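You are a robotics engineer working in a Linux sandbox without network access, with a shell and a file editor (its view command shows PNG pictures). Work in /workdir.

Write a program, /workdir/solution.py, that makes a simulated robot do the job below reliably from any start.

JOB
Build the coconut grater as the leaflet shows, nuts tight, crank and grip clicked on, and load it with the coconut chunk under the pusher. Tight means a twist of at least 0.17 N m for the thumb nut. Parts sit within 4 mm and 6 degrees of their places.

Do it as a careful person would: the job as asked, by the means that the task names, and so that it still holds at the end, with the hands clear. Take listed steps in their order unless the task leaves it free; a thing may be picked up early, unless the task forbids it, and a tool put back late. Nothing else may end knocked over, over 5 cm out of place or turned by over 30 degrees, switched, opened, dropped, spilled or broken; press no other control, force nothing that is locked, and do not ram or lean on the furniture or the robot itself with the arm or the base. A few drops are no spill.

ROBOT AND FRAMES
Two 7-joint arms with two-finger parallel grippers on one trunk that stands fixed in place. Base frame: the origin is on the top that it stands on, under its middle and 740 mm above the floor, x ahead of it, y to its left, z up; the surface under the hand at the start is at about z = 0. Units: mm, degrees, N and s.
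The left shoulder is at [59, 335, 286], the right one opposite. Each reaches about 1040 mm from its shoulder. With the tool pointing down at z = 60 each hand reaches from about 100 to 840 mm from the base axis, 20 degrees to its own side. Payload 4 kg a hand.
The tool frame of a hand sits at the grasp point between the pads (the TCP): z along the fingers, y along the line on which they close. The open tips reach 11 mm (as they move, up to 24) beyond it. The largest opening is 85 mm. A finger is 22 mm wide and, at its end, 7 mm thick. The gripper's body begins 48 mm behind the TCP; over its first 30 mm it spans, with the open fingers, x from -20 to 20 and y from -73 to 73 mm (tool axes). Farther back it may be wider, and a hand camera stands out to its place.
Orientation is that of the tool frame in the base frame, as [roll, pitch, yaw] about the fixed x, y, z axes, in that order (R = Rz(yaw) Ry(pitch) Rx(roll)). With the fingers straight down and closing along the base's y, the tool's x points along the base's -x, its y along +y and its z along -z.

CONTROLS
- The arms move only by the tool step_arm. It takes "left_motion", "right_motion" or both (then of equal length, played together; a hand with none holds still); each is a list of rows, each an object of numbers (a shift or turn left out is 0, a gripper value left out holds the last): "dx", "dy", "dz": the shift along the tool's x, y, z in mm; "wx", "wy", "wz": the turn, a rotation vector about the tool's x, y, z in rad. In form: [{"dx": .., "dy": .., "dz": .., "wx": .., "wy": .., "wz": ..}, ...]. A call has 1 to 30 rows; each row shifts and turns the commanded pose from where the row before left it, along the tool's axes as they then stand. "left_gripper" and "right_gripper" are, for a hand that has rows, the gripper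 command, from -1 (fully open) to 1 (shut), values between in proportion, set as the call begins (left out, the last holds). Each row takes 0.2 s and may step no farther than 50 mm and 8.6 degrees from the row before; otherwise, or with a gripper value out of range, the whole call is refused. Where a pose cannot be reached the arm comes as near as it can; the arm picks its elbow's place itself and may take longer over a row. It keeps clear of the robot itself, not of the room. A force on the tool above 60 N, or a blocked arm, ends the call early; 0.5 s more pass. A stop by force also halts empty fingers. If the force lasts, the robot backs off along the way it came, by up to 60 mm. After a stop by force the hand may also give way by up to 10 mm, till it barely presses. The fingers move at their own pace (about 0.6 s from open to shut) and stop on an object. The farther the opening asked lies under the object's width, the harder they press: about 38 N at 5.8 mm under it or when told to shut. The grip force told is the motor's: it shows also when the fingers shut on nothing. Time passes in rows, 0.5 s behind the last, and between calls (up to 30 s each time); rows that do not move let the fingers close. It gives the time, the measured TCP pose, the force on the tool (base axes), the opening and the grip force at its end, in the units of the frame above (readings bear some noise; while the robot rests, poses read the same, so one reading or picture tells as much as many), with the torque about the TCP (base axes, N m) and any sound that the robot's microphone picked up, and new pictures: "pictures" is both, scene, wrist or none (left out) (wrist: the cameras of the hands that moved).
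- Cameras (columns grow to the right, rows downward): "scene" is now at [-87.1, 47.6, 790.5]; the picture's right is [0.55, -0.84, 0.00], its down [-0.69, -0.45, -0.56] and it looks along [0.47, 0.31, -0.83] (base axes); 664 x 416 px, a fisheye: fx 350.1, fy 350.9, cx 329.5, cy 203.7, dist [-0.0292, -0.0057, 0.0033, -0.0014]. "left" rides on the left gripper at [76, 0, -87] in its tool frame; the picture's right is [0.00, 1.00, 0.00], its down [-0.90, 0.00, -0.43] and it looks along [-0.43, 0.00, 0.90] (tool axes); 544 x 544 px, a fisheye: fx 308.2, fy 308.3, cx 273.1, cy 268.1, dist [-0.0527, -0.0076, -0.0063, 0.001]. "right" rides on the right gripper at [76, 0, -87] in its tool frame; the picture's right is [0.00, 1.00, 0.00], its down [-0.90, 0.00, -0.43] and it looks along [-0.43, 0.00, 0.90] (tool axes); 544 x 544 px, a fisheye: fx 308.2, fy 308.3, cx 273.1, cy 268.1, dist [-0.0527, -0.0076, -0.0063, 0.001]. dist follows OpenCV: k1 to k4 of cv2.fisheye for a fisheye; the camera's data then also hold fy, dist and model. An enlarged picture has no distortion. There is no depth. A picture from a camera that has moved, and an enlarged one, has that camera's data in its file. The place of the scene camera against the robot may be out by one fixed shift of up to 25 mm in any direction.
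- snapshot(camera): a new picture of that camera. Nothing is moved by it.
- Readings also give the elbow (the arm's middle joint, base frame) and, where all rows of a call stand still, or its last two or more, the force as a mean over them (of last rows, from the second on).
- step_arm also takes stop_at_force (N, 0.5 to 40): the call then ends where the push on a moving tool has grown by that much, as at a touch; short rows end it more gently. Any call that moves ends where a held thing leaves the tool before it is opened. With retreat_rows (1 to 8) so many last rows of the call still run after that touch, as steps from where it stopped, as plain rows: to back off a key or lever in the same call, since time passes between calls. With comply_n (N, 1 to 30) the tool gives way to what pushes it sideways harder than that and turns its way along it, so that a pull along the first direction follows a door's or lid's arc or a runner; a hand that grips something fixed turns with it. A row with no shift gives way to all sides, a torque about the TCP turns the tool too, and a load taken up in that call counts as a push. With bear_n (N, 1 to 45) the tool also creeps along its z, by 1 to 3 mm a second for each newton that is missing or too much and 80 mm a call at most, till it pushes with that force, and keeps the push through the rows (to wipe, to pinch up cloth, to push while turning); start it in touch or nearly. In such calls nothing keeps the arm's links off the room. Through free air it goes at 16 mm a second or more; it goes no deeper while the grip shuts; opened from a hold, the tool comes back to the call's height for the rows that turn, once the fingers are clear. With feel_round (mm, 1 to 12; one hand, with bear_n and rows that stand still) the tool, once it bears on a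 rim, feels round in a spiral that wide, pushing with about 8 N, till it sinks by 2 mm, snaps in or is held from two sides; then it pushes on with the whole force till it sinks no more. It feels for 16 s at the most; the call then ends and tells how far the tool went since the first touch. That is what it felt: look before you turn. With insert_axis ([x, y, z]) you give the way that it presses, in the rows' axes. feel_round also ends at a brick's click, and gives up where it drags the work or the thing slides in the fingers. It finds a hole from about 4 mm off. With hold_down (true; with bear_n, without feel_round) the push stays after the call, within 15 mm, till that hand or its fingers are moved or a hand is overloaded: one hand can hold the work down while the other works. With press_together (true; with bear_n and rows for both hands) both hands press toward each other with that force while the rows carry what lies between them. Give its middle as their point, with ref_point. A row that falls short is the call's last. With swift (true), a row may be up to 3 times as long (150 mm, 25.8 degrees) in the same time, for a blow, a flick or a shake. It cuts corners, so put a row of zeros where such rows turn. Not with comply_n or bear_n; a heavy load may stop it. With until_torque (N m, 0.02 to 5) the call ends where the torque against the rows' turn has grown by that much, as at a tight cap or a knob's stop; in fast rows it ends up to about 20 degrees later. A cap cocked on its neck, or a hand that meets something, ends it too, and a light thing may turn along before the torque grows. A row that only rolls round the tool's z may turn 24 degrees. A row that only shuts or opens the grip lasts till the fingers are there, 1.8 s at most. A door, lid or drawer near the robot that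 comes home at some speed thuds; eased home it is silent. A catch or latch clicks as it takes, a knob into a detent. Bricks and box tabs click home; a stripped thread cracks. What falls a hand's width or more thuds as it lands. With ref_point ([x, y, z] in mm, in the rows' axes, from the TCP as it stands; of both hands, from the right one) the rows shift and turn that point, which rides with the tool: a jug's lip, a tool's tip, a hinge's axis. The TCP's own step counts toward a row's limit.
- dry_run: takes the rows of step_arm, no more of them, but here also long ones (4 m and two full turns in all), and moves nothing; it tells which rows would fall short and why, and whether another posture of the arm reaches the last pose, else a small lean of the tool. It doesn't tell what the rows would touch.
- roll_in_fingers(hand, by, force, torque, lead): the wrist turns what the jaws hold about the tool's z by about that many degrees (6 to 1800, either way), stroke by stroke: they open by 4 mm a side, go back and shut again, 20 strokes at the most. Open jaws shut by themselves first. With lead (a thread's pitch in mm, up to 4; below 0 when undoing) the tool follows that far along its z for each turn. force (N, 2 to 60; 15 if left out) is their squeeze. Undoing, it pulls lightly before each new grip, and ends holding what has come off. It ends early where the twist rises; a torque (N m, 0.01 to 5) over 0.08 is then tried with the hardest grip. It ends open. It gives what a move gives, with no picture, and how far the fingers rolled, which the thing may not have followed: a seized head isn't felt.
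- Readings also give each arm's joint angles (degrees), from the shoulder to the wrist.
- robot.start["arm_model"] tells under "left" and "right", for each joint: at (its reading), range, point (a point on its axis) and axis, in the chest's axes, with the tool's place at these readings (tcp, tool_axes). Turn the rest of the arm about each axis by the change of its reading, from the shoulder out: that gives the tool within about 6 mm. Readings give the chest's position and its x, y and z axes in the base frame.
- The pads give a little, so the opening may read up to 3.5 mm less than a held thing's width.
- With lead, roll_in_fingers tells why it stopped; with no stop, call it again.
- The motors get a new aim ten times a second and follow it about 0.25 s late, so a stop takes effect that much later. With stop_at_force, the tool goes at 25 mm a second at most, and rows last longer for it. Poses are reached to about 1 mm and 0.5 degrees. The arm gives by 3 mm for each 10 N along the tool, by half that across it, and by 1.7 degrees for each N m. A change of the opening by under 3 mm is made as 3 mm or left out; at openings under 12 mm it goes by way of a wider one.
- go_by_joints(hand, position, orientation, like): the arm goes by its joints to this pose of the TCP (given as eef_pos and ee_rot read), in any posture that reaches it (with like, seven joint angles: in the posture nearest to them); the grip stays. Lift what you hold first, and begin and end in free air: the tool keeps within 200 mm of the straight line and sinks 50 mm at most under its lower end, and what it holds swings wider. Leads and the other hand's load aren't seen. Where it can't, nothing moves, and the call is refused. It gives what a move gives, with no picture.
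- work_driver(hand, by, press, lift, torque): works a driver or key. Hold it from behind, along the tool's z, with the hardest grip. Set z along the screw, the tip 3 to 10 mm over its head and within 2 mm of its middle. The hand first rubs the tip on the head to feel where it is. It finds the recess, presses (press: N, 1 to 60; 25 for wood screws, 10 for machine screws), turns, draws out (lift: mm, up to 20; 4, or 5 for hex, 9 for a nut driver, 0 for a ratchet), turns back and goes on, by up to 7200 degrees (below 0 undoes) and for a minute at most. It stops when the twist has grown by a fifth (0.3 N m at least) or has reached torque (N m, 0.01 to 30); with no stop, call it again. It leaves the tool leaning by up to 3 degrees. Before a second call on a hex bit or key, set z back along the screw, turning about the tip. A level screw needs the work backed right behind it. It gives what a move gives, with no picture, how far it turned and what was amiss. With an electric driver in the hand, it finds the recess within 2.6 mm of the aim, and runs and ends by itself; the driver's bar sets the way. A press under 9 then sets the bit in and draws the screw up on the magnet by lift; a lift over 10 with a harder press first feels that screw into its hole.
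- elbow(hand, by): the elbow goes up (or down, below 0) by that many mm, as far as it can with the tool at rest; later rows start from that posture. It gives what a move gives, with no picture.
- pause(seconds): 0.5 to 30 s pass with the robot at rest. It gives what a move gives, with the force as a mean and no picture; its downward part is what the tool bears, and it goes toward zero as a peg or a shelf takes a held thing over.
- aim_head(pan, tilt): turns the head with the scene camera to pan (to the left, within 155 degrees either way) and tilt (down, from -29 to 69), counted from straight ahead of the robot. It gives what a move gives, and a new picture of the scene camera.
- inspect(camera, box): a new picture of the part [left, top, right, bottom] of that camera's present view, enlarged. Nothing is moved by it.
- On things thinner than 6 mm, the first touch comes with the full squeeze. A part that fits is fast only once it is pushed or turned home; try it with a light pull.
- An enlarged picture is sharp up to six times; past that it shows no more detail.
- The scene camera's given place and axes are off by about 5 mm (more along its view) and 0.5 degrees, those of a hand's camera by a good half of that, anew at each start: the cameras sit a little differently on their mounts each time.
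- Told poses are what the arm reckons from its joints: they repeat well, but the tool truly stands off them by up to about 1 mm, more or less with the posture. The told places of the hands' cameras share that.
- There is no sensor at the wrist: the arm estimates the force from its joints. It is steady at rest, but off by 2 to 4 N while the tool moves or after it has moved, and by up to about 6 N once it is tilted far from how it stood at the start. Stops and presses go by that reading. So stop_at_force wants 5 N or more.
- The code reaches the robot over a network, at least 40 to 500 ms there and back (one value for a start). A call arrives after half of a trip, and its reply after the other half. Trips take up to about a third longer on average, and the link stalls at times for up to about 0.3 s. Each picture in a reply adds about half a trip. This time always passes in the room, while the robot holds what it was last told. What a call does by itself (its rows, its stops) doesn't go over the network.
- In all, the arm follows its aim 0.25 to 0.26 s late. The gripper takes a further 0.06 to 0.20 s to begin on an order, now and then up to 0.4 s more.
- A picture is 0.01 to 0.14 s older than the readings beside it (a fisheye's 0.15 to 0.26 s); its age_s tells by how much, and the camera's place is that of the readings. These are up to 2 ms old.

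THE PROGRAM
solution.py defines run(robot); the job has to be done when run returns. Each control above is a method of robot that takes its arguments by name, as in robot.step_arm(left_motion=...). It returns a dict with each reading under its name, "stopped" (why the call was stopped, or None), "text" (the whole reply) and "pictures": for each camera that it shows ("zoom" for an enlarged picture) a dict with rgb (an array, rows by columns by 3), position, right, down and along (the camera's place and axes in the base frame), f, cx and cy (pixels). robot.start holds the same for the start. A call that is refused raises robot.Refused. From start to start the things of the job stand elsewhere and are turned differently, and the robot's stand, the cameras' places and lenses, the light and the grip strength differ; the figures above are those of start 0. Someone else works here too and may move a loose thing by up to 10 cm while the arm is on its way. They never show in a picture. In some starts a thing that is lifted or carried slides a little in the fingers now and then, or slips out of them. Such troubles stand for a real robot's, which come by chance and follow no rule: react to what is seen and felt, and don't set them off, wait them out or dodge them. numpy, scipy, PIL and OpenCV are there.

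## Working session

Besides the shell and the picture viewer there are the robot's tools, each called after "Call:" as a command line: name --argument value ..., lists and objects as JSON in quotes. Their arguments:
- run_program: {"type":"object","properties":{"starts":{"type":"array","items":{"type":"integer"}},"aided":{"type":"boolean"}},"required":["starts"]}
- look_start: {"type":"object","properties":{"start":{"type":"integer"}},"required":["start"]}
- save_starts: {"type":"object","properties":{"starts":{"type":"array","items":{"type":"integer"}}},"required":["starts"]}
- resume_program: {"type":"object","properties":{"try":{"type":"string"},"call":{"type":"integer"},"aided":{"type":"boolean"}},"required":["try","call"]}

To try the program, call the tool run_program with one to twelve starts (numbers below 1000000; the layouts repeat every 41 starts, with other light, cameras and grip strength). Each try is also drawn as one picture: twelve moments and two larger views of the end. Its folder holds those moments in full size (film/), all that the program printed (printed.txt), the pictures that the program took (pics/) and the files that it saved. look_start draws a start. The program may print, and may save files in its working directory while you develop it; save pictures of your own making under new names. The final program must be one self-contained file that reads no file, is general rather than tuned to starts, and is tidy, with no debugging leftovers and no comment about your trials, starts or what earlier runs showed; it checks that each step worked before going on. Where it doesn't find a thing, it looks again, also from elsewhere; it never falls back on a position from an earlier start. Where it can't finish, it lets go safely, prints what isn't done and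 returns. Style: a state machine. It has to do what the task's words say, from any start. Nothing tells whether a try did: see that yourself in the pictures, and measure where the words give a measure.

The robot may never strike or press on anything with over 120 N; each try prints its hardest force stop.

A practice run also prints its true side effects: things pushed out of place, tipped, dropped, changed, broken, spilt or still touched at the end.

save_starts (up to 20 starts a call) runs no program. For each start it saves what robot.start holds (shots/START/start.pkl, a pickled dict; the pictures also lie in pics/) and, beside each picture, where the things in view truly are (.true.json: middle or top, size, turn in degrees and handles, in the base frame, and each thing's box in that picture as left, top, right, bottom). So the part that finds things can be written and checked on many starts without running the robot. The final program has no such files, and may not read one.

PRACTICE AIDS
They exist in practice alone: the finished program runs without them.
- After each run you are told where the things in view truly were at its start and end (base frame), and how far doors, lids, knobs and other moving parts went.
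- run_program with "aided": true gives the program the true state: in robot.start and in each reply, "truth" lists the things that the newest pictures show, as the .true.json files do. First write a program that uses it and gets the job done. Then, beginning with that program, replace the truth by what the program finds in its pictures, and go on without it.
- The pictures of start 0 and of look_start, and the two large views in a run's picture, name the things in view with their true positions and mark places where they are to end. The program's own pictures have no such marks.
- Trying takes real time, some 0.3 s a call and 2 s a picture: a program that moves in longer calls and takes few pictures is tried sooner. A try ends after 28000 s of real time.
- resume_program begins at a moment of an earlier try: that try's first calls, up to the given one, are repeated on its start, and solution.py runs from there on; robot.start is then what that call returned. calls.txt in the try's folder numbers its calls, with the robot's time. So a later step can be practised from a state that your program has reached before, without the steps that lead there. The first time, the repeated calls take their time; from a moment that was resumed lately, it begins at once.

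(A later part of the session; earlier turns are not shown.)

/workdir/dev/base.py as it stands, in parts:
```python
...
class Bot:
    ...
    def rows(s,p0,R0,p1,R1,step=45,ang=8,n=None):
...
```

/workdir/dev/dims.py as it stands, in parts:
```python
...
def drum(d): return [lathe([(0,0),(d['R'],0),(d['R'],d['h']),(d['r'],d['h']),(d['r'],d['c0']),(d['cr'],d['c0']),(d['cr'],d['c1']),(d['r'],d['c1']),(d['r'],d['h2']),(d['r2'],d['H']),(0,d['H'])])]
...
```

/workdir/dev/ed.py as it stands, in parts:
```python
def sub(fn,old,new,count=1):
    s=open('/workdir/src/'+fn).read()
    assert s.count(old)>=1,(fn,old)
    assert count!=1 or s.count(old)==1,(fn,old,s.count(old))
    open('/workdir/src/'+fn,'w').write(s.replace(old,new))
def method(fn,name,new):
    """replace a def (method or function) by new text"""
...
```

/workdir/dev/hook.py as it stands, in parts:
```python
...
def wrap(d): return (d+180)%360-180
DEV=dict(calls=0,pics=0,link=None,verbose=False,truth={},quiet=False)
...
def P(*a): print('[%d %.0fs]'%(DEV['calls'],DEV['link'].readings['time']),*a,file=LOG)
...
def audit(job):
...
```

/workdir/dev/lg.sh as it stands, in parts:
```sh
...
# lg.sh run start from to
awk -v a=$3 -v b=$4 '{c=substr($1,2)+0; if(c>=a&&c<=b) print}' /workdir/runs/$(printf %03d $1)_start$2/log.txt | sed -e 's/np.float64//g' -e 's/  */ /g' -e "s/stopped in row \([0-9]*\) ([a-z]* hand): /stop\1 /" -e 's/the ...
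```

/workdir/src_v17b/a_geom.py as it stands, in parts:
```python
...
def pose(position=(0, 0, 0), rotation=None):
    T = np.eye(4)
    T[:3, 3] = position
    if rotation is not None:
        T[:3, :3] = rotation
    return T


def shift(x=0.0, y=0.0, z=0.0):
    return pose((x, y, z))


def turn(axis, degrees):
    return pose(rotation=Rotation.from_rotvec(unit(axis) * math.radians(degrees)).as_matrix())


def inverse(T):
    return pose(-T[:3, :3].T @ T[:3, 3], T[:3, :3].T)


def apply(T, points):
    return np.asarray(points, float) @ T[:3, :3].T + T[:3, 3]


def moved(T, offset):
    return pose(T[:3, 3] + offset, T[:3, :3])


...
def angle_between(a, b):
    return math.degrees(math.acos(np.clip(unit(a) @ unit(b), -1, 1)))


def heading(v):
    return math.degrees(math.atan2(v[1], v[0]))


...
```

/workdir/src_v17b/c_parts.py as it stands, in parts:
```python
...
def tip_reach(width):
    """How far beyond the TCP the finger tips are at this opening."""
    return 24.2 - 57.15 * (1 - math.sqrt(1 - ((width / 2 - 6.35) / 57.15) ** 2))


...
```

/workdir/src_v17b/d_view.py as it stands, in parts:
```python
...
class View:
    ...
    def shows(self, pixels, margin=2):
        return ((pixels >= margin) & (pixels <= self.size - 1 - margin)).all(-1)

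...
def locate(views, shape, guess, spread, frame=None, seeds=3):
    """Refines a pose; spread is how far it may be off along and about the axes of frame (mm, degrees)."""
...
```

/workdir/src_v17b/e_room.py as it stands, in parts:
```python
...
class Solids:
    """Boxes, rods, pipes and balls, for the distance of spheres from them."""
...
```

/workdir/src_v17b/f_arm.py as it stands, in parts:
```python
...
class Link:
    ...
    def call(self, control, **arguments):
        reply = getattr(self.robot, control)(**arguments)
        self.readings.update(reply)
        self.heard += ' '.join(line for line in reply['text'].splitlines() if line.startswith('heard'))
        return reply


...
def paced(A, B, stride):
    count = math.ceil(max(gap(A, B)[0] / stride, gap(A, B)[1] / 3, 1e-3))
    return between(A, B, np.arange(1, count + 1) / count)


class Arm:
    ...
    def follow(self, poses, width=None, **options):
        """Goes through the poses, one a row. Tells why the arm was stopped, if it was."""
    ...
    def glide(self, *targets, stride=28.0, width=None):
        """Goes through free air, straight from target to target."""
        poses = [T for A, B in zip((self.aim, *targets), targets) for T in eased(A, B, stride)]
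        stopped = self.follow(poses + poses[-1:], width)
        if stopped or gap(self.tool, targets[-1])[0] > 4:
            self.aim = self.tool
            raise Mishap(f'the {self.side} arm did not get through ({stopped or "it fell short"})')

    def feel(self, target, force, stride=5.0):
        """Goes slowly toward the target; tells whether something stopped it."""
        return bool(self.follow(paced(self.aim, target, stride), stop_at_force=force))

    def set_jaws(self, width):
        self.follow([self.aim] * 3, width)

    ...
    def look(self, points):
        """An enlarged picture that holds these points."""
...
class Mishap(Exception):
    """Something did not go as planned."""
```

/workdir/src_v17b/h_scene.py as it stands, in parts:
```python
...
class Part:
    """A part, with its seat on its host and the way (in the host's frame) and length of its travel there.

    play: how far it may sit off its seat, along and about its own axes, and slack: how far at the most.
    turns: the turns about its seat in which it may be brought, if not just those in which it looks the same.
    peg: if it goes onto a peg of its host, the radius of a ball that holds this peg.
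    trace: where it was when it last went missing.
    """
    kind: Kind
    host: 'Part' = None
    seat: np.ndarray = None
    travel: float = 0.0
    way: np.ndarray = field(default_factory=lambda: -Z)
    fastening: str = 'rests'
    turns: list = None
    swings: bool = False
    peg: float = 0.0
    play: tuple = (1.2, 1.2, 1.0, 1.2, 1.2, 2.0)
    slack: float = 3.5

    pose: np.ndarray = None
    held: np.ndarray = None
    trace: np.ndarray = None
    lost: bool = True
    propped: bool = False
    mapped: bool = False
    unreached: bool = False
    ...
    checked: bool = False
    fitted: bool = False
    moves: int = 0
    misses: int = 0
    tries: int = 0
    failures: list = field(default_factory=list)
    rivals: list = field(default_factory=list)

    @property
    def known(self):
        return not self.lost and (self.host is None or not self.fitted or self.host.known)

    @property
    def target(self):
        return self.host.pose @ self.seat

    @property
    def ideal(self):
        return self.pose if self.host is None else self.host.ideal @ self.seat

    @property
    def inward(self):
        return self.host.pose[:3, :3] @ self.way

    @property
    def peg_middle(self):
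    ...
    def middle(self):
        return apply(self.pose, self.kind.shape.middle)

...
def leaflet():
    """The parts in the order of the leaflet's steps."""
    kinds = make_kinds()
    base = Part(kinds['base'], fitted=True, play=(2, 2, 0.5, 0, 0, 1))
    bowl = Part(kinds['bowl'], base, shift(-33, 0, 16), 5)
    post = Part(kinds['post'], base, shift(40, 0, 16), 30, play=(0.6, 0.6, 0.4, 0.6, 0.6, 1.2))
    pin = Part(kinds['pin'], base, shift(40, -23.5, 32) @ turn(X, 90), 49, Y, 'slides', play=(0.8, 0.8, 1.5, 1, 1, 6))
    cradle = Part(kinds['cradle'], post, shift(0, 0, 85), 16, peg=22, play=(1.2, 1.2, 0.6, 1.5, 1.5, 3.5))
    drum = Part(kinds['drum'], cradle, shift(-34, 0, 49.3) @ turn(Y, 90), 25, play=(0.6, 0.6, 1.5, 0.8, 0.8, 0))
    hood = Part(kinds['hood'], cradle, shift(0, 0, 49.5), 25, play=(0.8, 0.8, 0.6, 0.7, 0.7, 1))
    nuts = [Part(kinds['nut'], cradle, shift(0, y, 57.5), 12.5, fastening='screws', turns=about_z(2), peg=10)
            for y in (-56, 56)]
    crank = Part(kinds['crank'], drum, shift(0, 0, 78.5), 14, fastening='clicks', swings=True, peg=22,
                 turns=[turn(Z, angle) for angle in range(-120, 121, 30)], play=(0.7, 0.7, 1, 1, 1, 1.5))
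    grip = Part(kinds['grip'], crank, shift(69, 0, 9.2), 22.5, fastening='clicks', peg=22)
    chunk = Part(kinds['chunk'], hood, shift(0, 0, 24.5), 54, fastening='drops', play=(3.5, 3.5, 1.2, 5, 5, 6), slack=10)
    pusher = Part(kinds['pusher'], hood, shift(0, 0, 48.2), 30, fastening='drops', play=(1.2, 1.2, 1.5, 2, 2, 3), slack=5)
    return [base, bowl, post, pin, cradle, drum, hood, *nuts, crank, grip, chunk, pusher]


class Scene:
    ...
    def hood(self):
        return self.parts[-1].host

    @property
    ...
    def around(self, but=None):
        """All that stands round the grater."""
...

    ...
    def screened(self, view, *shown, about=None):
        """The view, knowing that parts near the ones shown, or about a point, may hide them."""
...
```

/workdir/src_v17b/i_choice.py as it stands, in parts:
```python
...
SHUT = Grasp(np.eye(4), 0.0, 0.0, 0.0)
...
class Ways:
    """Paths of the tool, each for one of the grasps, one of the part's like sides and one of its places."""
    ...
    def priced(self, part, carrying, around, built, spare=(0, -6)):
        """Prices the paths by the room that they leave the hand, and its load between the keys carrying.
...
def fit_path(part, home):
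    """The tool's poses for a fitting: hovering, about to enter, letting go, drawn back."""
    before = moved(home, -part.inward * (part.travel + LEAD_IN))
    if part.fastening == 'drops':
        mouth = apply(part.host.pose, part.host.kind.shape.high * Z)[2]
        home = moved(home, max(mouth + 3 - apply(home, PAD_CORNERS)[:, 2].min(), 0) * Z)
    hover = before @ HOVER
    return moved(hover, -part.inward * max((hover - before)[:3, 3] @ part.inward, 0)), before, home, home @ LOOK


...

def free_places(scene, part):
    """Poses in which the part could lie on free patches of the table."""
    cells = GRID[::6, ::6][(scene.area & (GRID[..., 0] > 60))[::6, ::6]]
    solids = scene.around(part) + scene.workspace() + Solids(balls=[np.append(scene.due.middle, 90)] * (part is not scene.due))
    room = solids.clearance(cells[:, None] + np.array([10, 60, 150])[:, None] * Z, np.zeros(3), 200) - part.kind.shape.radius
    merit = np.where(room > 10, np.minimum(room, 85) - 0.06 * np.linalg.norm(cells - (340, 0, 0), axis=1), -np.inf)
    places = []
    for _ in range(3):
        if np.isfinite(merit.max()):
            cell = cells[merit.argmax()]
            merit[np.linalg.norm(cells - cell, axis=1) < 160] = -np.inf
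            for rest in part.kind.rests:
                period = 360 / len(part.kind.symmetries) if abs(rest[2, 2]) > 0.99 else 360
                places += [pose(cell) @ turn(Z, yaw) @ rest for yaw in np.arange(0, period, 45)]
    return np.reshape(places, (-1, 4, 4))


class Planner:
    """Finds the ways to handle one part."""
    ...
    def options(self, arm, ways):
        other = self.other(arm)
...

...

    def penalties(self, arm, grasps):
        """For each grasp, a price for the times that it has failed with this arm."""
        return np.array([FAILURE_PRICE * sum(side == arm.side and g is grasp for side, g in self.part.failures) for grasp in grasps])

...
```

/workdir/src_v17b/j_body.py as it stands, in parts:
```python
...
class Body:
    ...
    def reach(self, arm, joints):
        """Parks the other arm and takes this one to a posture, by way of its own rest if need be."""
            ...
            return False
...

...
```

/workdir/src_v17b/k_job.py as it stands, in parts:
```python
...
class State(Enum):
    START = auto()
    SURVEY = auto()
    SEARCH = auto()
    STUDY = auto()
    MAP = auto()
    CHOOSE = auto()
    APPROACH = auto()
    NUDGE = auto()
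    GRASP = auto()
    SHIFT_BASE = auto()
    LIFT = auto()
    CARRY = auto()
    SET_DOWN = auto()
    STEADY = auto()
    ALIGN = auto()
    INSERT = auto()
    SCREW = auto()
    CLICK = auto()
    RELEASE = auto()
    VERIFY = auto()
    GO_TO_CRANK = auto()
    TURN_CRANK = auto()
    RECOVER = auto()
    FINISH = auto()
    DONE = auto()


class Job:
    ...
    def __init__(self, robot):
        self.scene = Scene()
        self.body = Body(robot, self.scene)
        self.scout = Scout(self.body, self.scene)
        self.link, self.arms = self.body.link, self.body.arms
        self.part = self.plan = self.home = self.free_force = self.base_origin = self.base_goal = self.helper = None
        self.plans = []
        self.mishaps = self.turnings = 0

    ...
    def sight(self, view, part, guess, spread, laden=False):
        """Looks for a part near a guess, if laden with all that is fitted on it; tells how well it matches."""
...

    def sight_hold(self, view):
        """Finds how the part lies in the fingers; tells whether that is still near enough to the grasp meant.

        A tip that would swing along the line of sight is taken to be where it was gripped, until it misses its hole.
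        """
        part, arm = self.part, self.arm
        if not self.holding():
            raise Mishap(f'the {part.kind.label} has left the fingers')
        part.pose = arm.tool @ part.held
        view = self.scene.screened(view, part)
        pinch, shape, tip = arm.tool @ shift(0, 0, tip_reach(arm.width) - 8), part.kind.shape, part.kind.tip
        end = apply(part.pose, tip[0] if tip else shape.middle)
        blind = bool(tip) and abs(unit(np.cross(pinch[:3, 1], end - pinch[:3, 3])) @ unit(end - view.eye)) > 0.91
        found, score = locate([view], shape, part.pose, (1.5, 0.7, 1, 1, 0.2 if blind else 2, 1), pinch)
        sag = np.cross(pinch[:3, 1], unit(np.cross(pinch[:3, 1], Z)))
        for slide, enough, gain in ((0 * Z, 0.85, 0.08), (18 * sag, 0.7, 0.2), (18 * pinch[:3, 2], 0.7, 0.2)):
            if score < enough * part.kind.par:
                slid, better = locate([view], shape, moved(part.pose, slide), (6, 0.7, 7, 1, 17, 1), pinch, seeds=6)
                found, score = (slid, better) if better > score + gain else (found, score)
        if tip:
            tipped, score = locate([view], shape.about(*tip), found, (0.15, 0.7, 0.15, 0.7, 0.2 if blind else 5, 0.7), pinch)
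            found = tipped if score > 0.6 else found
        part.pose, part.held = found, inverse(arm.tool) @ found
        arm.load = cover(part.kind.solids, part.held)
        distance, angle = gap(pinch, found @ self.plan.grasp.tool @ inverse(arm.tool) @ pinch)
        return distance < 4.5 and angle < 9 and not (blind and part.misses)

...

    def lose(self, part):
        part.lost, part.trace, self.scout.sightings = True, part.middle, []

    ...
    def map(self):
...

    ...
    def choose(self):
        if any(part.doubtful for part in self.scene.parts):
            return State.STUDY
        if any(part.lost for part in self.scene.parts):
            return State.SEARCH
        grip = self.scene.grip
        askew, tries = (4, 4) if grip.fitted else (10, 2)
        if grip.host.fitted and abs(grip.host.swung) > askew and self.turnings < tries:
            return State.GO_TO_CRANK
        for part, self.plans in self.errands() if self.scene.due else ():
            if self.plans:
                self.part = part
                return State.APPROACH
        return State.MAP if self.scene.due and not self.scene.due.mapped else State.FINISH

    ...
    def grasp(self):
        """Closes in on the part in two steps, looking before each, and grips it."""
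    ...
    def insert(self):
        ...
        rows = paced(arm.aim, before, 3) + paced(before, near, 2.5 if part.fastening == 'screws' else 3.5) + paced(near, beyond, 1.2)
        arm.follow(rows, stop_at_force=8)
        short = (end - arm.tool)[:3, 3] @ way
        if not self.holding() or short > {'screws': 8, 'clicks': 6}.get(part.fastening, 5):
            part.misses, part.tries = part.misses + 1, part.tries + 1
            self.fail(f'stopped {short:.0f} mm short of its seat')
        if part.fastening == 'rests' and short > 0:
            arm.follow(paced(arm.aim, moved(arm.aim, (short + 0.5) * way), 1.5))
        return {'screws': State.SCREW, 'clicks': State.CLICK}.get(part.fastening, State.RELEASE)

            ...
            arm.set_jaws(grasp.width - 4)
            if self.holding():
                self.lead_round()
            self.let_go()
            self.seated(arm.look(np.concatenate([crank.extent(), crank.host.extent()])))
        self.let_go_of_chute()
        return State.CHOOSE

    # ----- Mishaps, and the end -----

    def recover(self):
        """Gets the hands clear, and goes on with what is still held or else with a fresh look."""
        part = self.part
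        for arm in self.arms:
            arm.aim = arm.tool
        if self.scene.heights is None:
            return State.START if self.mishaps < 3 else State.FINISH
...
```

```bash
cd /workdir; for s in "056_start93" "056_start91" "058_start101" "058_start98"; do echo == $s; n=$(grep -n "RELEASE.*grip" runs/$s/log.txt | tail -1 | cut -d: -f1); sed -n "$((n-7)),$((n+12))p" runs/$s/log.txt | sed -e 's/  */ /g' | cut -c1-190; grep -o "crank\[.*chunk" runs/$s/log.txt | tail -1; done
```

```text
== 056_start93
[741 1458s] step right 4 {} [368.6, 182.6, 99.1] F [-0.2, -2.9, 1.8] w 20.3 43.3 
[742 1460s] step right 4 {} [369.1, 183.3, 98.9] F [-0.8, -6.0, 1.2] w 20.3 43.0 
[743 1461s] step right 4 {} [369.4, 184.7, 99.2] F [-0.3, -9.6, 3.2] w 20.3 42.4 
[744 1464s] step right 13 {} [369.9, 187.0, 99.5] F [-0.2, -9.7, 3.0] w 20.3 42.8 ['heard: snap']
[745 1466s] step right 4 {} [369.8, 184.1, 99.2] F [-0.3, -3.1, 2.8] w 20.3 42.7 
[746 1468s] step right 7 {'t_force': 35} [370.6, 183.9, 99.0] F [-1.3, -1.8, 3.1] w 20.3 42.5 
[747 1469s] step right 2 {} [370.7, 183.9, 99.0] F [-1.1, -2.0, 2.9] w 20.3 42.8 
[747 1469s] RELEASE crank grip 
[754 1483s] step left 21 {'t_force': 25} [371.0, 314.5, 315.2] F [0.1, -0.9, -0.3] w 62.3 0.0 
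[754 1483s] VERIFY crank grip 
[755 1483s] locate group 0.32 d[ 0.2 0. -0. ] r[-0.1 0.2 -0.2] #226
[755 1483s] locate group 0.35 d[-0.1 0.3 0. ] r[-0.4 0.1 -3.1] #227
[755 1483s] locate group 0.37 d[-0.4 -0. 0.2] r[-0.7 0. -1.3] #228
[755 1483s] swing False -0.0 -30:20 -13:18 -2:39 16:35 16:34 err[-0.7 2.1 -0.3] y176.0 t91 #229
[755 1483s] locate grip 0.61 d[-1.6 -0.4 1.2] r[-0.1 0. 0.3] err[ 0.9 0.6 -0. ] y0.0 t91 #230
[755 1483s] CHOOSE 
[755 1483s] APPROACH coconut chunk 
[759 1495s] GRASP coconut chunk right 3.2 [0.06, 0.25, -0.97]
[761 1496s] locate chunk 1.00 d[ 1.2 -2.7 -0. ] r[ 0. 0. -0.5] err[ 0.2 -0.5 -0.2] y76.0 t0 #231
[763 1498s] locate chunk 0.99 d[-0.1 -0.1 0. ] r[0. 0. 0.1] err[ 0.1 -0.6 -0.2] y76.0 t0 #232
crank[-2,-2,0] y-93 t90 grip[-3,-5,2] y90 t90 chunk
== 056_start91
[621 1239s] step right 4 {} [477.7, 85.0, 89.9] F [4.8, -4.7, -2.4] w 20.0 37.8 
[622 1241s] step right 4 {} [477.3, 85.5, 89.5] F [5.5, -4.7, -2.3] w 20.0 37.3 
[623 1242s] step right 4 {} [476.3, 86.1, 89.0] F [9.2, -6.4, -1.3] w 20.0 37.1 
[624 1245s] step right 13 {} [475.0, 86.0, 89.1] F [8.9, -6.3, -2.6] w 20.0 37.4 ['heard: snap']
[625 1248s] step right 7 {} [480.8, 83.7, 89.9] F [-4.4, 2.1, 0.4] w 20.0 37.6 
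[626 1250s] step right 7 {'t_force': 35} [483.5, 87.6, 89.9] F [-3.9, -1.5, -0.8] w 20.0 37.7 
[627 1251s] step right 2 {} [484.2, 88.5, 89.8] F [-4.9, -1.7, 0.8] w 20.0 37.6 
[627 1251s] RELEASE crank grip 
[634 1265s] step left 22 {'t_force': 25} [396.7, 144.7, 324.0] F [0.2, 0.8, -1.0] w 62.5 0.0 
[634 1265s] VERIFY crank grip 
[635 1265s] locate group 0.58 d[-0.3 0.1 0. ] r[-0.2 -0.5 -0.2] #180
[635 1265s] locate group 0.70 d[-0. 0.4 0.1] r[0.3 0.2 1.9] #181
[635 1265s] locate group 0.75 d[-0.8 0.5 0.3] r[-0.3 -0.6 0.4] #182
[635 1265s] swing True 1.3 27:43 6:62 1:76 -3:58 -21:36 err[-1.5 2.7 1.8] y75.0 t91 #183
[635 1265s] locate group 0.83 d[ 1.6 -0.8 0.1] r[ 0.4 0.8 -0.1] #184
[635 1265s] locate grip 0.94 d[0.5 0.6 0.3] r[ 0.4 0.8 -1.2] err[-0.7 2.7 0.5] y-117.0 t91 #185
[635 1265s] CHOOSE 
[635 1265s] APPROACH coconut chunk 
[642 1282s] GRASP coconut chunk left 1.7 [0.0, 0.0, -1.0]
[644 1283s] locate chunk 1.00 d[ 0.5 -0.2 -0.2] r[0. 0. 0.2] err[ 0.9 0.4 -0.4] y111.0 t0 #186
crank[2,2,0] y96 t90 grip[2,4,1] y-89 t90 chunk
== 058_start101
[623 1441s] step left 4 {} [248.9, 149.5, 91.3] F [0.1, 8.7, -2.2] w 20.3 36.0 
[624 1443s] step left 4 {} [248.9, 148.5, 91.3] F [-0.1, 10.0, -3.2] w 20.3 35.6 
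[625 1444s] step left 4 {} [249.4, 147.4, 91.2] F [-0.5, 14.7, -4.1] w 20.0 35.7 
[626 1448s] step left 13 {} [249.6, 145.3, 91.2] F [-0.9, 16.6, -3.2] w 20.0 36.0 ['heard: snap']
[627 1450s] step left 6 {} [248.2, 152.8, 91.7] F [1.1, -0.3, -0.8] w 20.0 35.5 
[628 1452s] step left 7 {'t_force': 35} [240.6, 152.1, 91.0] F [1.6, 1.1, -0.4] w 20.0 35.3 
[629 1454s] step left 2 {} [240.6, 152.1, 91.0] F [1.3, 0.9, -0.4] w 20.0 36.2 
[629 1454s] RELEASE crank grip 
[636 1469s] step right 20 {'t_force': 25} [244.3, 21.7, 313.4] F [0.7, -1.1, -0.1] w 61.2 0.1 
[636 1469s] VERIFY crank grip 
[637 1469s] locate group 0.55 d[-0.1 0.1 0. ] r[-0.4 -0.1 0.6] #182
[637 1469s] locate group 0.74 d[ 0.1 -0.5 0. ] r[0.2 0.3 1. ] #183
[637 1469s] locate group 0.91 d[ 0.1 -1.2 0.3] r[0.1 0. 0.5] #184
[637 1469s] swing True 0.9 25:62 8:60 1:87 -5:58 -21:39 err[-1.7 -2. -0.8] y-137.0 t91 #185
[637 1469s] locate group 0.88 d[-0. 0.4 0.2] r[-1. 0.1 0.4] #186
[637 1469s] locate grip 0.97 d[0.5 0.5 0.6] r[ 0.5 0.1 -1.2] err[-1.4 -1.3 -1.5] y9.0 t91 #187
[637 1469s] CHOOSE 
[637 1469s] APPROACH coconut chunk 
[642 1484s] GRASP coconut chunk right 2.6 [-0.0, -0.0, -1.0]
[644 1486s] locate chunk 0.98 d[-0.5 0. -0.2] r[ 0. 0. -0.2] err[-2. -0.4 -0.5] y-156.0 t0 #188
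crank[2,3,1] y96 t90 grip[1,4,1] y-89 t90 chunk
== 058_start98
[612 1195s] step right 4 {} [416.5, 116.9, 95.0] F [-0.3, -4.5, 2.1] w 21.1 36.2 
[613 1196s] step right 4 {} [416.9, 117.3, 95.1] F [-0.2, -6.6, 1.2] w 21.1 36.6 
[614 1198s] step right 4 {} [417.0, 118.9, 95.2] F [0.0, -9.5, 2.3] w 21.1 36.1 
[615 1199s] step right 4 {} [417.1, 121.1, 95.3] F [-0.7, -11.4, 3.9] w 21.1 36.9 ['heard: snap']
[616 1201s] step right 5 {} [417.0, 117.8, 95.1] F [1.5, -1.5, 3.1] w 21.1 37.2 
[617 1203s] step right 7 {'t_force': 35} [417.5, 118.1, 95.1] F [-0.4, -1.8, 2.4] w 21.1 36.9 
[618 1204s] step right 2 {} [417.4, 117.9, 95.0] F [-0.2, -1.8, 2.3] w 21.1 36.3 
[618 1204s] RELEASE crank grip 
[625 1218s] step left 20 {'t_force': 25} [411.2, 253.5, 312.5] F [0.5, -1.0, 1.2] w 61.2 0.0 
[625 1218s] VERIFY crank grip 
[626 1218s] locate group 0.41 d[-0.3 -0. 0.1] r[-0.2 -0.5 -0.9] #175
[626 1218s] locate group 0.58 d[0.1 0.2 0.1] r[-0.6 -0.2 1.7] #176
[626 1218s] locate group 0.79 d[0.4 1.1 0.1] r[-0.3 -0. 1.4] #177
[626 1218s] swing True 0.8 20:28 12:27 1:83 -7:29 -25:22 err[0.7 1.2 0.7] y47.0 t91 #178
[626 1218s] locate group 0.75 d[-0. 0.5 0.7] r[ 0. 0.5 -0. ] #179
[626 1218s] locate grip 0.87 d[0.5 0.1 1.9] r[ 1.2 0. -0.9] err[ 1.1 -0.7 0.6] y-173.0 t91 #180
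[626 1218s] CHOOSE 
[626 1218s] APPROACH coconut chunk 
[629 1228s] GRASP coconut chunk left 2.1 [-0.25, -0.05, -0.97]
[631 1230s] locate chunk 0.94 d[ 0.7 -1.5 -0.1] r[0. 0. 1.] err[-0.1 -0.2 -0.5] y100.0 t0 #181
crank[-2,2,0] y97 t90 grip[-2,3,1] y-89 t90 chunk
```

```bash
cd /workdir; grep -n "def tip_reach" -A6 src/*.py; grep -n "def heading" -A3 src/a_geom.py; grep -n "def moved" -A5 src/a_geom.py; grep -n "def locate" -A42 src/d_view.py; sed -n 1,30p src/a_geom.py
```

```text
src/c_parts.py:8:def tip_reach(width):
src/c_parts.py-9-    """How far beyond the TCP the finger tips are at this opening."""
src/c_parts.py-10-    return 24.2 - 57.15 * (1 - math.sqrt(1 - ((width / 2 - 6.35) / 57.15) ** 2))
src/c_parts.py-11-
src/c_parts.py-12-
src/c_parts.py-13-def pads(width, layers=(0.4, 7.1)):
src/c_parts.py-14-    """The pads, in slabs between these distances from the opening."""
78:def heading(v):
79-    return math.degrees(math.atan2(v[1], v[0]))
80-
81-
56:def moved(T, offset):
57-    return pose(T[:3, 3] + offset, T[:3, :3])
58-
59-
60-def from_twist(twist):
61-    return pose(twist[:3], Rotation.from_rotvec(twist[3:]).as_matrix())
172:def locate(views, shape, guess, spread, frame=None, seeds=3):
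173-    """Refines a pose; spread is how far it may be off along and about the axes of frame (mm, degrees)."""
174-    frame = shift(*apply(guess, shape.middle)) if frame is None else frame
175-    spread = np.concatenate([spread[:3], np.radians(spread[3:])])
176-    local = inverse(frame) @ guess
177-
178-    def place(values):
179-        return frame @ from_twist(values) @ local
180-
181-    lever = np.linalg.norm(apply(local, shape.corners), axis=1).max()
182-    extents = 2 * spread * (1, 1, 1, lever, lever, lever)
183-    pitch = 0.9
184-    while np.prod(2 * (extents // pitch) + 1) > 4000:
185-        pitch *= 1.15
186-    axes = [np.arange(-(e // pitch), e // pitch + 1) * pitch for e in extents]
187-    grid = np.stack(np.meshgrid(*axes, indexing='ij'), -1).reshape(-1, 6)
188-    twists = grid / (1, 1, 1, lever, lever, lever)
189-    moves = np.tile(np.eye(4), (len(grid), 1, 1))
190-    moves[:, :3, 3], moves[:, :3, :3] = twists[:, :3], Rotation.from_rotvec(twists[:, 3:]).as_matrix()
191-    merit = sum(scan(view, shape, frame @ moves @ local, 0.6 * pitch) for view in views) / len(views)
192-    merit -= 0.01 * ((twists / np.maximum(spread, 1e-9)) ** 2).sum(1)
193-    results = []
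194-    for _ in range(seeds):
195-        k = merit.argmax()
196-        if results and merit[k] < 0.75 * top:
197-            break
198-        top = merit[k] if not results else top
199-        reaches = [r for r in (3.0, 2.0) if r < 1.5 * pitch] + [1.4, 1.0, 0.7]
200-        values, score = fit([(view, shape, place) for view in views], spread, reaches, twists[k])
201-        results.append((score - 0.005 * ((values / np.maximum(spread, 1e-9)) ** 2).sum(), score, place(values)))
202-        merit[np.linalg.norm(grid - grid[k], axis=1) < 2.1 * pitch] = -1
203-    _, score, found = max(results, key=lambda r: r[0])
204-    return found, score
205-
206-
"""Builds the coconut grater as its leaflet shows, and loads it with the chunk under the pusher.

The hands' cameras find each part by fitting its shape to the edges in their pictures. A planner
chooses the hand, the grasp and a clear way. The state machine at the end, Job, fetches and fits
the parts in the leaflet's order, checks every step, and searches anew for whatever goes missing.
"""

import copy
import math
from dataclasses import dataclass, field, replace
from enum import Enum, auto
from functools import cached_property, partial

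import cv2
import numpy as np
from scipy.ndimage import binary_fill_holes, binary_opening, median_filter
from scipy.spatial import ConvexHull
from scipy.spatial.transform import Rotation

# ----------------------------------------------------------------------------
# Poses are 4 x 4 matrices; lengths are in mm, angles in degrees.
# ----------------------------------------------------------------------------

X, Y, Z = np.eye(3)


def unit(v):
    v = np.asarray(v, float)
    return v / np.maximum(np.linalg.norm(v, axis=-1, keepdims=True), 1e-12)
```

```bash
cd /workdir; cat > /tmp/edit18.py <<'E'
exec(open('/workdir/dev/ed.py').read())
# scene
sub('h_scene.py','''    @property
    def upset(self):''','''    @property
    def astray(self):
        """How far the top of a square part is off its place, along x and y, and by how many degrees it is turned."""
        local = inverse(self.target) @ self.pose
        return np.append(apply(local, self.kind.shape.high * Z)[:2], (heading(local[:3, 0]) + 45) % 90 - 45)

    @property
    def upset(self):''')
sub('h_scene.py','''        return self.parts[-1].host
''','''        return self.pusher.host
''')
sub('h_scene.py','''    @property
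    def due(self):''','''    @property
    def chunk(self):
        return self.parts[-2]

    @property
    def pusher(self):
        return self.parts[-1]

    @property
    def due(self):''')
sub('h_scene.py','''    peg: if it goes onto a peg of its host, the radius of a ball that holds this peg.
''','''    peg: if it goes onto a peg of its host, the radius of a ball that holds this peg.
    halt: how far over its seat a part that drops in is first held.
''')
sub('h_scene.py','''    peg: float = 0.0
''','''    peg: float = 0.0
    halt: float = 0.0
''')
sub('h_scene.py',"30, fastening='drops', play=(1.2, 1.2, 1.5, 2, 2, 3), slack=5)","30, fastening='drops', halt=8,\n                  play=(1.2, 1.2, 1.5, 2, 2, 3), slack=5)")
# choice
sub('i_choice.py',"[:, 2].min(), 0) * Z)\n    hover","[:, 2].min(), part.halt) * Z)\n    hover")
sub('i_choice.py','''def free_places(''','''def poke_path(chunk, turned):
    """The tool's poses with the camera over the chute, with the shut fingers over it, and with them on the chunk."""
    tool = chunk.target @ turned @ shift(0, 0, chunk.kind.shape.high[2] + tip_reach(0)) @ turn(Y, 180)
    return tool @ shift(-70, 0, -50), tool @ shift(0, 0, -42), tool


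def free_places(''')
sub('i_choice.py','''    def penalties(self''','''    def poke_plans(self):
        """Ways to reach down the chute to the chunk, the best first."""
        turns = np.array(self.part.kind.symmetries)
        ways = Ways([SHUT], np.array([poke_path(self.part, turned) for turned in turns]), turned=turns)
        ways.priced(self.part, slice(1, 3), self.scene.around(), Solids())
        plans = [plan for arm in self.arms for plan in self.options(arm, ways).plans()]
        return sorted(plans, key=lambda plan: plan.price + plan.arm.resting)

    def penalties(self''')
# job
sub('k_job.py','''    TURN_CRANK = auto()
''','''    TURN_CRANK = auto()
    GO_TO_CHUNK = auto()
    CHECK_CHUNK = auto()
    CENTRE_CHUNK = auto()
    SEAT_PUSHER = auto()
''')
sub('k_job.py',"self.mishaps = self.turnings = 0","self.mishaps = self.turnings = self.centrings = 0")
sub('k_job.py','''    def sight_hold(self''','''    def sight_chunk(self, arm):
        """Looks down the chute for the chunk, which may have tipped either way on the drum; tells whether it shows."""
        chunk, hood = self.scene.chunk, self.scene.hood
        view = arm.look(apply(hood.pose, np.array([(x, y, z) for x in (-30, 30) for y in (-30, 30) for z in (30, 78)])))
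        self.sight(view, hood, hood.pose, (1.5, 1.5, 0.5, 0.5, 0.5, 1.5))
        view = self.scene.screened(view, chunk)
        guesses = [chunk.target @ shift(0, 0, -12) @ turn(X, tilt) @ shift(0, 0, 12) for tilt in range(-10, 11, 5)]
        found, score = max((locate([view], chunk.kind.shape, T, (3.2, 0.8, 0.5, 1.5, 0.3, 6), seeds=2) for T in guesses),
                           key=lambda result: result[1])
        chunk.pose = found if score > 0.7 else chunk.target
        return score > 0.7

    def sight_hold(self''')
sub('k_job.py','''    def lose(self''','''    def draw_chunk(self, home, play, lag):
        """Bears lightly on the chunk with the tool about home, and draws it toward its place, twisting so that it slides.

        play: how far the tool may be off the chute's middle. lag: by how much the chunk may stay behind.
        """
        arm, place, astray = self.arm, self.scene.chunk.target, self.scene.chunk.astray
        start = np.clip(astray / 2, -play, play)
        end = np.clip(start - astray - np.clip(astray, -lag, lag) * (1, 1, 0), -play - 3.5, play + 3.5)

        def at(stand, height):
            return place @ shift(*stand[:2], height) @ turn(Z, stand[2]) @ inverse(place) @ home

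        arm.follow(paced(arm.aim, at(start, 7), 2))
        for height in (1.0, -0.2, -1.4, -2.6, -3.8):
            arm.follow(paced(arm.aim, at(start, height), 1.5) + [at(start, height)])
            if (arm.tool - arm.aim)[2, 3] > 1.8:
                break
        stands = np.linspace(start, end, 13)[1:] + np.outer(np.tile((3, 0, -3, 0), 3), Z)
        arm.follow([at(stand, height) for stand in (*stands, end)], stop_at_force=12)

    def lose(self''')
sub('k_job.py','''            return State.GO_TO_CRANK
''','''            return State.GO_TO_CRANK
        if self.scene.due is self.scene.pusher and not self.centrings:
            return State.GO_TO_CHUNK
''')
sub('k_job.py','''        return {'screws': State.SCREW''','''        if part is self.scene.pusher:
            return State.SEAT_PUSHER
        return {'screws': State.SCREW''')
sub('k_job.py','''    # ----- Mishaps, and the end''','''    def go_to_chunk(self):
        self.part, self.centrings = self.scene.chunk, 1
        for self.plan in Planner(self.scene, self.part, self.arms).poke_plans():
            if self.body.reach(self.arm, self.plan.first):
                self.arm.set_jaws(0)
                return State.CHECK_CHUNK
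        return State.CHOOSE

    def check_chunk(self):
        """Looks whether the chunk has landed in the chute's middle; once drawn there it may still tip across the drum."""
        allowed = (1.5, 2.5 if self.centrings == 1 else np.inf, 3)
        if self.sight_chunk(self.arm) and (np.abs(self.part.astray) > allowed).any() and self.centrings < 4:
            return State.CENTRE_CHUNK
        return State.CHOOSE

    def centre_chunk(self):
        """Reaches down the chute with the shut fingers and draws the chunk to its middle."""
        arm, (look, above, home) = self.arm, poke_path(self.part, self.plan.turned)
        self.centrings += 1
        arm.way_out = [look]
        arm.glide(above)
        arm.way_out = [above, look]
        if arm.feel(moved(home, 8 * Z), 8, 4.5) and (arm.tool - home)[2, 3] > 12:
            raise Mishap('the fingers met the chute')
        self.draw_chunk(home, 3.5, 0.8)
        arm.follow(paced(arm.aim, moved(arm.aim, 6 * Z), 2) + paced(moved(arm.aim, 6 * Z), moved(home, 12 * Z), 3))
        arm.glide(above, stride=10)
        arm.glide(look)
        arm.way_out = []
        return State.CHECK_CHUNK

    def seat_pusher(self):
        """Sets the pusher down on the chunk, which rights it, and draws it to the middle."""
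        chunk = self.scene.chunk
        self.draw_chunk(self.home, 2, 2.5)
        chunk.pose = chunk.target
        return State.RELEASE

    # ----- Mishaps, and the end''')
E
python3 /tmp/edit18.py && python3 dev/build.py dev && git diff --stat 2>/dev/null | tail -1
cat > dev/e34.py <<'E'
# practice only: logs the true place of the chunk while it is centred
DEV.update(mishaps=20,cpu=2000,simtime=3600)
def truth_of(name):
    ts=[t for t in DEV['link'].readings.get('truth',[]) if t['name'].endswith(name)]
    return ts[0] if ts else None
class DevJob(Job):
    def resumed(self,st): vars(self).setdefault('centrings',0); self.scene.pusher.halt=8
    def true_rel(self,snap=True):
        if 'truth' not in self.link.readings: return ''
        if snap: self.link.call('snapshot',camera='scene')
        b,h,c,p=map(truth_of,('base','hood','chunk','pusher')); out=''
        H=self.scene.hood.ideal; R=H[:3,:3]; at=apply(H,(0,0,39))
        if b: at=np.array(b['centre'])+apply(turn(Z,b['yaw']),(40,0,0))
        if h: out+=' hood %s y%.0f'%(((h['centre']-at)@R).round(1)[:2],wrap(h['yaw']-heading(R[:,0])))
        if h and c: out+=' chunk %s y%.0f t%s'%(((np.array(c['centre'])-h['centre'])@R).round(1)[:2],(c['yaw']-h['yaw']+45)%90-45,c['tilt'])
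        if h and p and np.linalg.norm(np.array(p['centre'])-h['centre'])<70: out+=' pusher %s t%s'%(((np.array(p['centre'])-h['centre'])@R).round(1),p['tilt'])
        return out
    def sight_chunk(self,arm):
        DEV['quiet']=True; DEV['scores']=[]; r=Job.sight_chunk(self,arm); DEV['quiet']=False; c=self.scene.chunk
        P('CK see',r,'%.2f %.2f'%(DEV['scores'][0][1],max(s for _,s in DEV['scores'][1:])),c.astray,'tilt %.0f'%angle_between(c.pose[:3,2],Z),'toolx',(arm.tool[:3,0]@c.target[:3,:3]).round()[:2],'|',self.true_rel(False))
        return r
    def draw_chunk(self,home,play,lag):
        arm=self.arm; R=self.scene.hood.ideal[:3,:3]; follow=arm.follow; f0=arm.force; n=[0]
        def logged(rows,*a,**k):
            s=follow(rows,*a,**k); n[0]+=1
            P('CK  aim',((rows[-1]-home)[:3,3]@R).round(1),'tool',((arm.tool-home)[:3,3]@R).round(1),'F',((arm.force-f0)@R).round(),s or '',self.true_rel() if k or (arm.tool-arm.aim)[2,3]>1.8 else '')
            return s
        arm.follow=logged
        try: Job.draw_chunk(self,home,play,lag)
        finally: del arm.follow
    def finish(self):
        P('CK end',self.true_rel()); return Job.finish(self)
E
python3 dev/build.py dev e34.py 58:99:644:CHOOSE
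```

```text
3394 lines
/workdir/runs/058_start99/state_0644_CHOOSE.pkl
3429 lines
```

Call:
resume_program --try "058_start99" --call 644 --aided true

```text
start 99: the program ran to its end; ended at 1459 s after 38 calls; force stops 0; side effects: none; picture: runs/064_start99/film.png
truly, at the start (base frame, mm): green grater base middle [416.0, 209.0, 23.0], turned -93.0 degrees; white catch bowl middle [412.0, 404.0, 21.0], turned -114.0 degrees; square post middle [276.0, 252.0, 51.0], turned -48.0 degrees; lock pin middle [158.0, 86.0, 9.0], turned 180.0 degrees; drum cradle middle [171.0, 290.0, 35.0], turned -161.0 degrees; grater drum middle [477.0, -35.0, 46.0], turned 49.0 degrees; feed hood middle [228.0, 450.0, 39.0], turned -38.0 degrees; coconut chunk middle [434.0, 65.0, 12.0], turned -28.0 degrees; wooden pusher middle [315.0, 30.0, 35.0], turned -159.0 degrees; thumb nut middle [274.0, 200.0, 12.0], turned -143.0 degrees; thumb nut middle [180.0, -10.0, 12.0], turned 64.0 degrees; grater crank middle [371.0, -95.0, 11.0], turned 131.0 degrees; crank grip middle [286.0, 99.0, 11.0], turned -164.0 degrees; brass top nut middle [380.0, -170.0, 11.0], turned -90.0 degrees; rusty cone middle [450.0, -170.0, 26.0], turned -90.0 degrees; coconut grater leaflet middle [666.0, 217.0, 133.0], turned -92.0 degrees
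truly, at the end (base frame, mm): green grater base middle [416.0, 209.0, 23.0], turned -93.0 degrees; white catch bowl middle [418.0, 241.0, 37.0], turned -55.0 degrees; square post middle [413.0, 169.0, 67.0], turned -93.0 degrees; lock pin middle [405.0, 169.0, 32.0], turned -93.0 degrees; drum cradle middle [414.0, 169.0, 136.0], turned -93.0 degrees; grater drum middle [412.0, 155.0, 151.0], turned 180.0 degrees; feed hood middle [413.0, 169.0, 190.0], turned -94.0 degrees; coconut chunk middle [410.0, 172.0, 188.0], turned -91.0 degrees; wooden pusher middle [415.0, 168.0, 234.0], turned 86.0 degrees; thumb nut middle [470.0, 166.0, 171.0], turned -174.0 degrees; thumb nut middle [358.0, 172.0, 171.0], turned 131.0 degrees; grater crank middle [410.0, 107.0, 118.0], turned 1.0 degrees; crank grip middle [409.0, 91.0, 83.0], turned -4.0 degrees
[681] The grater is built and loaded.
drops 0
```

```bash
cd /workdir; grep -E "CK|audit|!!|CHUNK|PUSHER" runs/064_start99/log.txt | sed -e 's/  */ /g' -e 's/audit.*crank/audit crank/' | cut -c1-200
```

```text
[644 1383s] GO_TO_CHUNK coconut chunk 
[648 1398s] CHECK_CHUNK coconut chunk 
[649 1398s] CK see True 0.88 0.70 [-0.1 -2.1 -0.6] tilt 0 toolx [-1. 0.] | hood [-0.6 -1.2] y-1 chunk [-3.9 -3.2] y1 t12
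[667 1434s] SEAT_PUSHER pusher 
[668 1434s] CK aim [-0.1 -1.1 7. ] tool [ 0.1 -0.5 7. ] F [-0. 0. -0.] 
[669 1436s] CK aim [-0.1 -1.1 1. ] tool [ 0.3 -0.8 2.1] F [-0. 1. 1.] 
[671 1438s] CK aim [-0.1 -1.1 -0.2] tool [ 0.1 -0.5 2. ] F [0. 0. 3.] hood [-0.6 -1.2] y-1 chunk [-2.8 -5.1] y2 t1 pusher [ 0.9 -1. 44. ] t1
[673 1441s] CK aim [ 0.2 3.2 -0.2] tool [0.2 2.2 2.1] F [-1. -0. 4.] hood [-0.6 -1.2] y-1 chunk [-2.9 -2.1] y3 t0 pusher [ 0.7 2. 44. ] t1
[679 1448s] CK end hood [-0.6 -1.2] y-1 chunk [-2.9 -3.1] y3 t0 pusher [ 0.7 2. 44. ] t0
[681 1459s] !! The grater is built and loaded.
[682 1459s] audit crank[2,-1,1] y94 t90 grip[2,-1,2] y89 t90 chunk[-3,-4,1] y2 t0 pusher[1,1,1] y179 t0
```

```bash
cd /workdir; python3 - <<'E'
exec(open('/workdir/dev/ed.py').read())
method('k_job.py','sight_chunk','''
    def sight_chunk(self, arm):
        """Looks down the chute for the chunk, which may have tipped either way on the drum; tells whether it shows."""
        chunk, hood = self.scene.chunk, self.scene.hood
        view = arm.look(apply(hood.pose, np.array([(x, y, z) for x in (-30, 30) for y in (-30, 30) for z in (30, 78)])))
        self.sight(view, hood, hood.pose, (1.5, 1.5, 0.5, 0.5, 0.5, 1.5))
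        view = self.scene.screened(view, chunk)
        middles = [chunk.target @ shift(0, 0, -12) @ turn(X, tilt) @ shift(0, 0, 24) for tilt in range(-10, 11, 5)]
        tried = [locate([view], chunk.kind.shape, T @ shift(0, 0, -12), (3.2, 0.8, 0.5, 1.5, 0.3, 6), T, 2) for T in middles]
        found, score = max(tried, key=lambda entry: entry[1])
        chunk.pose = found if score > 0.78 else chunk.target
        return score > 0.78
''')
E
python3 dev/build.py dev e34.py 58:99:644:CHOOSE
```

```text
/workdir/runs/058_start99/state_0644_CHOOSE.pkl
3429 lines
```

Call:
resume_program --try "058_start99" --call 644 --aided true

```text
start 99: the program ran to its end; ended at 1461 s after 39 calls; force stops 0; side effects: none; picture: runs/065_start99/film.png
truly, at the start (base frame, mm): green grater base middle [416.0, 209.0, 23.0], turned -93.0 degrees; white catch bowl middle [412.0, 404.0, 21.0], turned -114.0 degrees; square post middle [276.0, 252.0, 51.0], turned -48.0 degrees; lock pin middle [158.0, 86.0, 9.0], turned 180.0 degrees; drum cradle middle [171.0, 290.0, 35.0], turned -161.0 degrees; grater drum middle [477.0, -35.0, 46.0], turned 49.0 degrees; feed hood middle [228.0, 450.0, 39.0], turned -38.0 degrees; coconut chunk middle [434.0, 65.0, 12.0], turned -28.0 degrees; wooden pusher middle [315.0, 30.0, 35.0], turned -159.0 degrees; thumb nut middle [274.0, 200.0, 12.0], turned -143.0 degrees; thumb nut middle [180.0, -10.0, 12.0], turned 64.0 degrees; grater crank middle [371.0, -95.0, 11.0], turned 131.0 degrees; crank grip middle [286.0, 99.0, 11.0], turned -164.0 degrees; brass top nut middle [380.0, -170.0, 11.0], turned -90.0 degrees; rusty cone middle [450.0, -170.0, 26.0], turned -90.0 degrees; coconut grater leaflet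 middle [666.0, 217.0, 133.0], turned -92.0 degrees
truly, at the end (base frame, mm): green grater base middle [416.0, 209.0, 23.0], turned -93.0 degrees; white catch bowl middle [418.0, 241.0, 37.0], turned -55.0 degrees; square post middle [414.0, 169.0, 67.0], turned -94.0 degrees; lock pin middle [405.0, 169.0, 32.0], turned -93.0 degrees; drum cradle middle [414.0, 169.0, 136.0], turned -95.0 degrees; grater drum middle [413.0, 155.0, 151.0], turned -13.0 degrees; feed hood middle [414.0, 169.0, 190.0], turned -96.0 degrees; coconut chunk middle [411.0, 173.0, 187.0], turned -96.0 degrees; wooden pusher middle [412.0, 168.0, 234.0], turned 84.0 degrees; thumb nut middle [470.0, 164.0, 171.0], turned -176.0 degrees; thumb nut middle [359.0, 174.0, 171.0], turned 129.0 degrees; grater crank middle [408.0, 107.0, 118.0], turned 168.0 degrees; crank grip middle [406.0, 91.0, 83.0], turned -6.0 degrees
[649] check_chunk: locate() takes from 4 to 5 positional arguments but 6 were given
ht_chunk(self.arm) and (np.abs(self.part.astray) > allowed).any() and self.centrings < 4:
       ~~~~~~~~~~~~~~~~^^^^^^^^^^
  File "solution.py", line 3413, in sight_chunk
    DEV['quiet']=True; DEV['scores']=[]; r=Job.sight_chunk(self,arm); DEV['quiet']=False; c=self.scene.chunk
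                                           ~~~~~~~~~~~~~~~^^^^^^^^^^
  File "solution.py", line 2627, in sight_chunk
    tried = [locate([view], chunk.kind.shape, T @ shift(0, 0, -12), (3.2, 0.8, 0.5, 1.5, 0.3, 6), T, 2) for T in middles]
             ~~~~~~^^^^^^^^^^^^^^^^^^^^^^^^^^^^^^^^^^^^^^^^^^^^^^^^^^^^^^^^^^^^^^^^^^^^^^^^^^^^^^^^^^^^
TypeError: locate() takes from 4 to 5 positional arguments but 6 were given

[682] The grater is built and loaded.
drops 0
```

```bash
cd /workdir; cat > dev/ck.sh <<'E'
#!/bin/bash
for d in $@; do echo "== $d"; grep -E "CK|audit|!!" $d/log.txt | sed -e 's/  */ /g' -e 's/audit.*grip/audit grip/' -e 's/^\[[0-9]* [0-9]*s\] //' -e 's/\[ /[/g' -e 's/ \]/]/g' | cut -c1-170; done
E
chmod +x dev/ck.sh; dev/ck.sh runs/065_start99
```

```text
== runs/065_start99
CHECK_CHUNK coconut chunk 
!! check_chunk: locate() takes from 4 to 5 positional arguments but 6 were given
CK aim [-1.9 -1.9 7.] tool [-1.9 -2.2 7.4] F [1. 0. -0.] 
CK aim [-1.9 -1.8 1.] tool [-1.8 -2.2 2.6] F [1. 0. 2.] 
CK aim [-1.9 -1.8 -0.2] tool [-1.9 -2.1 2.5] F [0. -0. 3.] hood [-1.6 -1.2] y-0 chunk [-2.8 -5.1] y2 t1 pusher [-1.1 -1.1 44.] t1
CK aim [4.5 5.2 -0.2] tool [3. 3.2 2.9] F [-1. -1. 5.] hood [1.3 1.9] y-2 chunk [-2.9 -3.1] y-1 t0 pusher [0.8 1. 44.] t0
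CK end hood [-0.6 -0.2] y-3 chunk [-3.8 -3.2] y0 t3 pusher [0.9 -2. 44.] t3
!! The grater is built and loaded.
audit grip[2,-4,2] y87 t90 chunk[-4,-3,0] y-3 t3 pusher[1,-2,1] y177 t3
```

```bash
cd /workdir; sed -i 's/(3.2, 0.8, 0.5, 1.5, 0.3, 6), T, 2) for T in middles\]/(3.2, 0.8, 0.5, 1.5, 0.3, 6), T, seeds=2)\n                 for T in middles]/' src/k_job.py
cat > dev/e35.py <<'E'
# practice only: tries several ways of drawing the chunk with the pusher
class DevJob(DevJob):
    def seat_pusher(self):
        arm=self.arm; place=self.scene.chunk.target; home=self.home; s=np.sign(self.scene.chunk.astray[1]); R=place[:3,:3]
        def at(y,h,yaw=0): return place@shift(0,s*y,h)@turn(Z,yaw)@inverse(place)@home
        def go(*ps,stride=1.0,what=None):
            Ts=[at(*p) for p in ps]; rows=[T for A,B in zip((arm.aim,*Ts),Ts) for T in paced(A,B,stride)]
            arm.follow(rows+rows[-1:])
            if what: P('CK ',what,ps[-1],'tool',((arm.tool-home)[:3,3]@R).round(1),self.true_rel())
        def press(y):
            for h in(1.0,-0.2,-1.4,-2.6,-3.8):
                go((y,h),stride=1.5)
                if (arm.tool-arm.aim)[2,3]>1.8: break
            return h,(arm.tool-home)[2,3]
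        def trial_end(name):
            t=arm.tool; arm.follow(paced(arm.aim,t,4)+[t]); arm.set_jaws(self.plan.grasp.opening); arm.follow([arm.aim]*3)
            P('CK RESULT',name,self.true_rel())
            go((0,top)); arm.set_jaws(0); go((0,8),stride=2,what='reset')
        for name in('plain','ratchet .6','ratchet 1.2','small dither','ratchet .6','plain'):
            go((2,7),stride=2); h,top=press(2); go((2,h),what='down')
            if name=='small dither':
                go(*[(2-k*0.6,h,2*np.sin(k*np.pi/2)*(k<7)) for k in range(1,12)],what='swept')
            else: go((-4.5,h),what='swept')
            if name.startswith('ratchet'):
                up=top+float(name.split()[1])
                go((-1.5,h),(-1.5,up),what='lifted'); go((2,up),what='back'); go((2,h),what='down'); go((-4.5,h),what='swept')
            trial_end(name)
        go((2,7),stride=2); h,top=press(2); go((-4.5,h),what='swept')
        return State.RELEASE
E
python3 dev/build.py dev e34.py e35.py 58:99:644:CHOOSE
```

```text
/workdir/runs/058_start99/state_0644_CHOOSE.pkl
3460 lines
```

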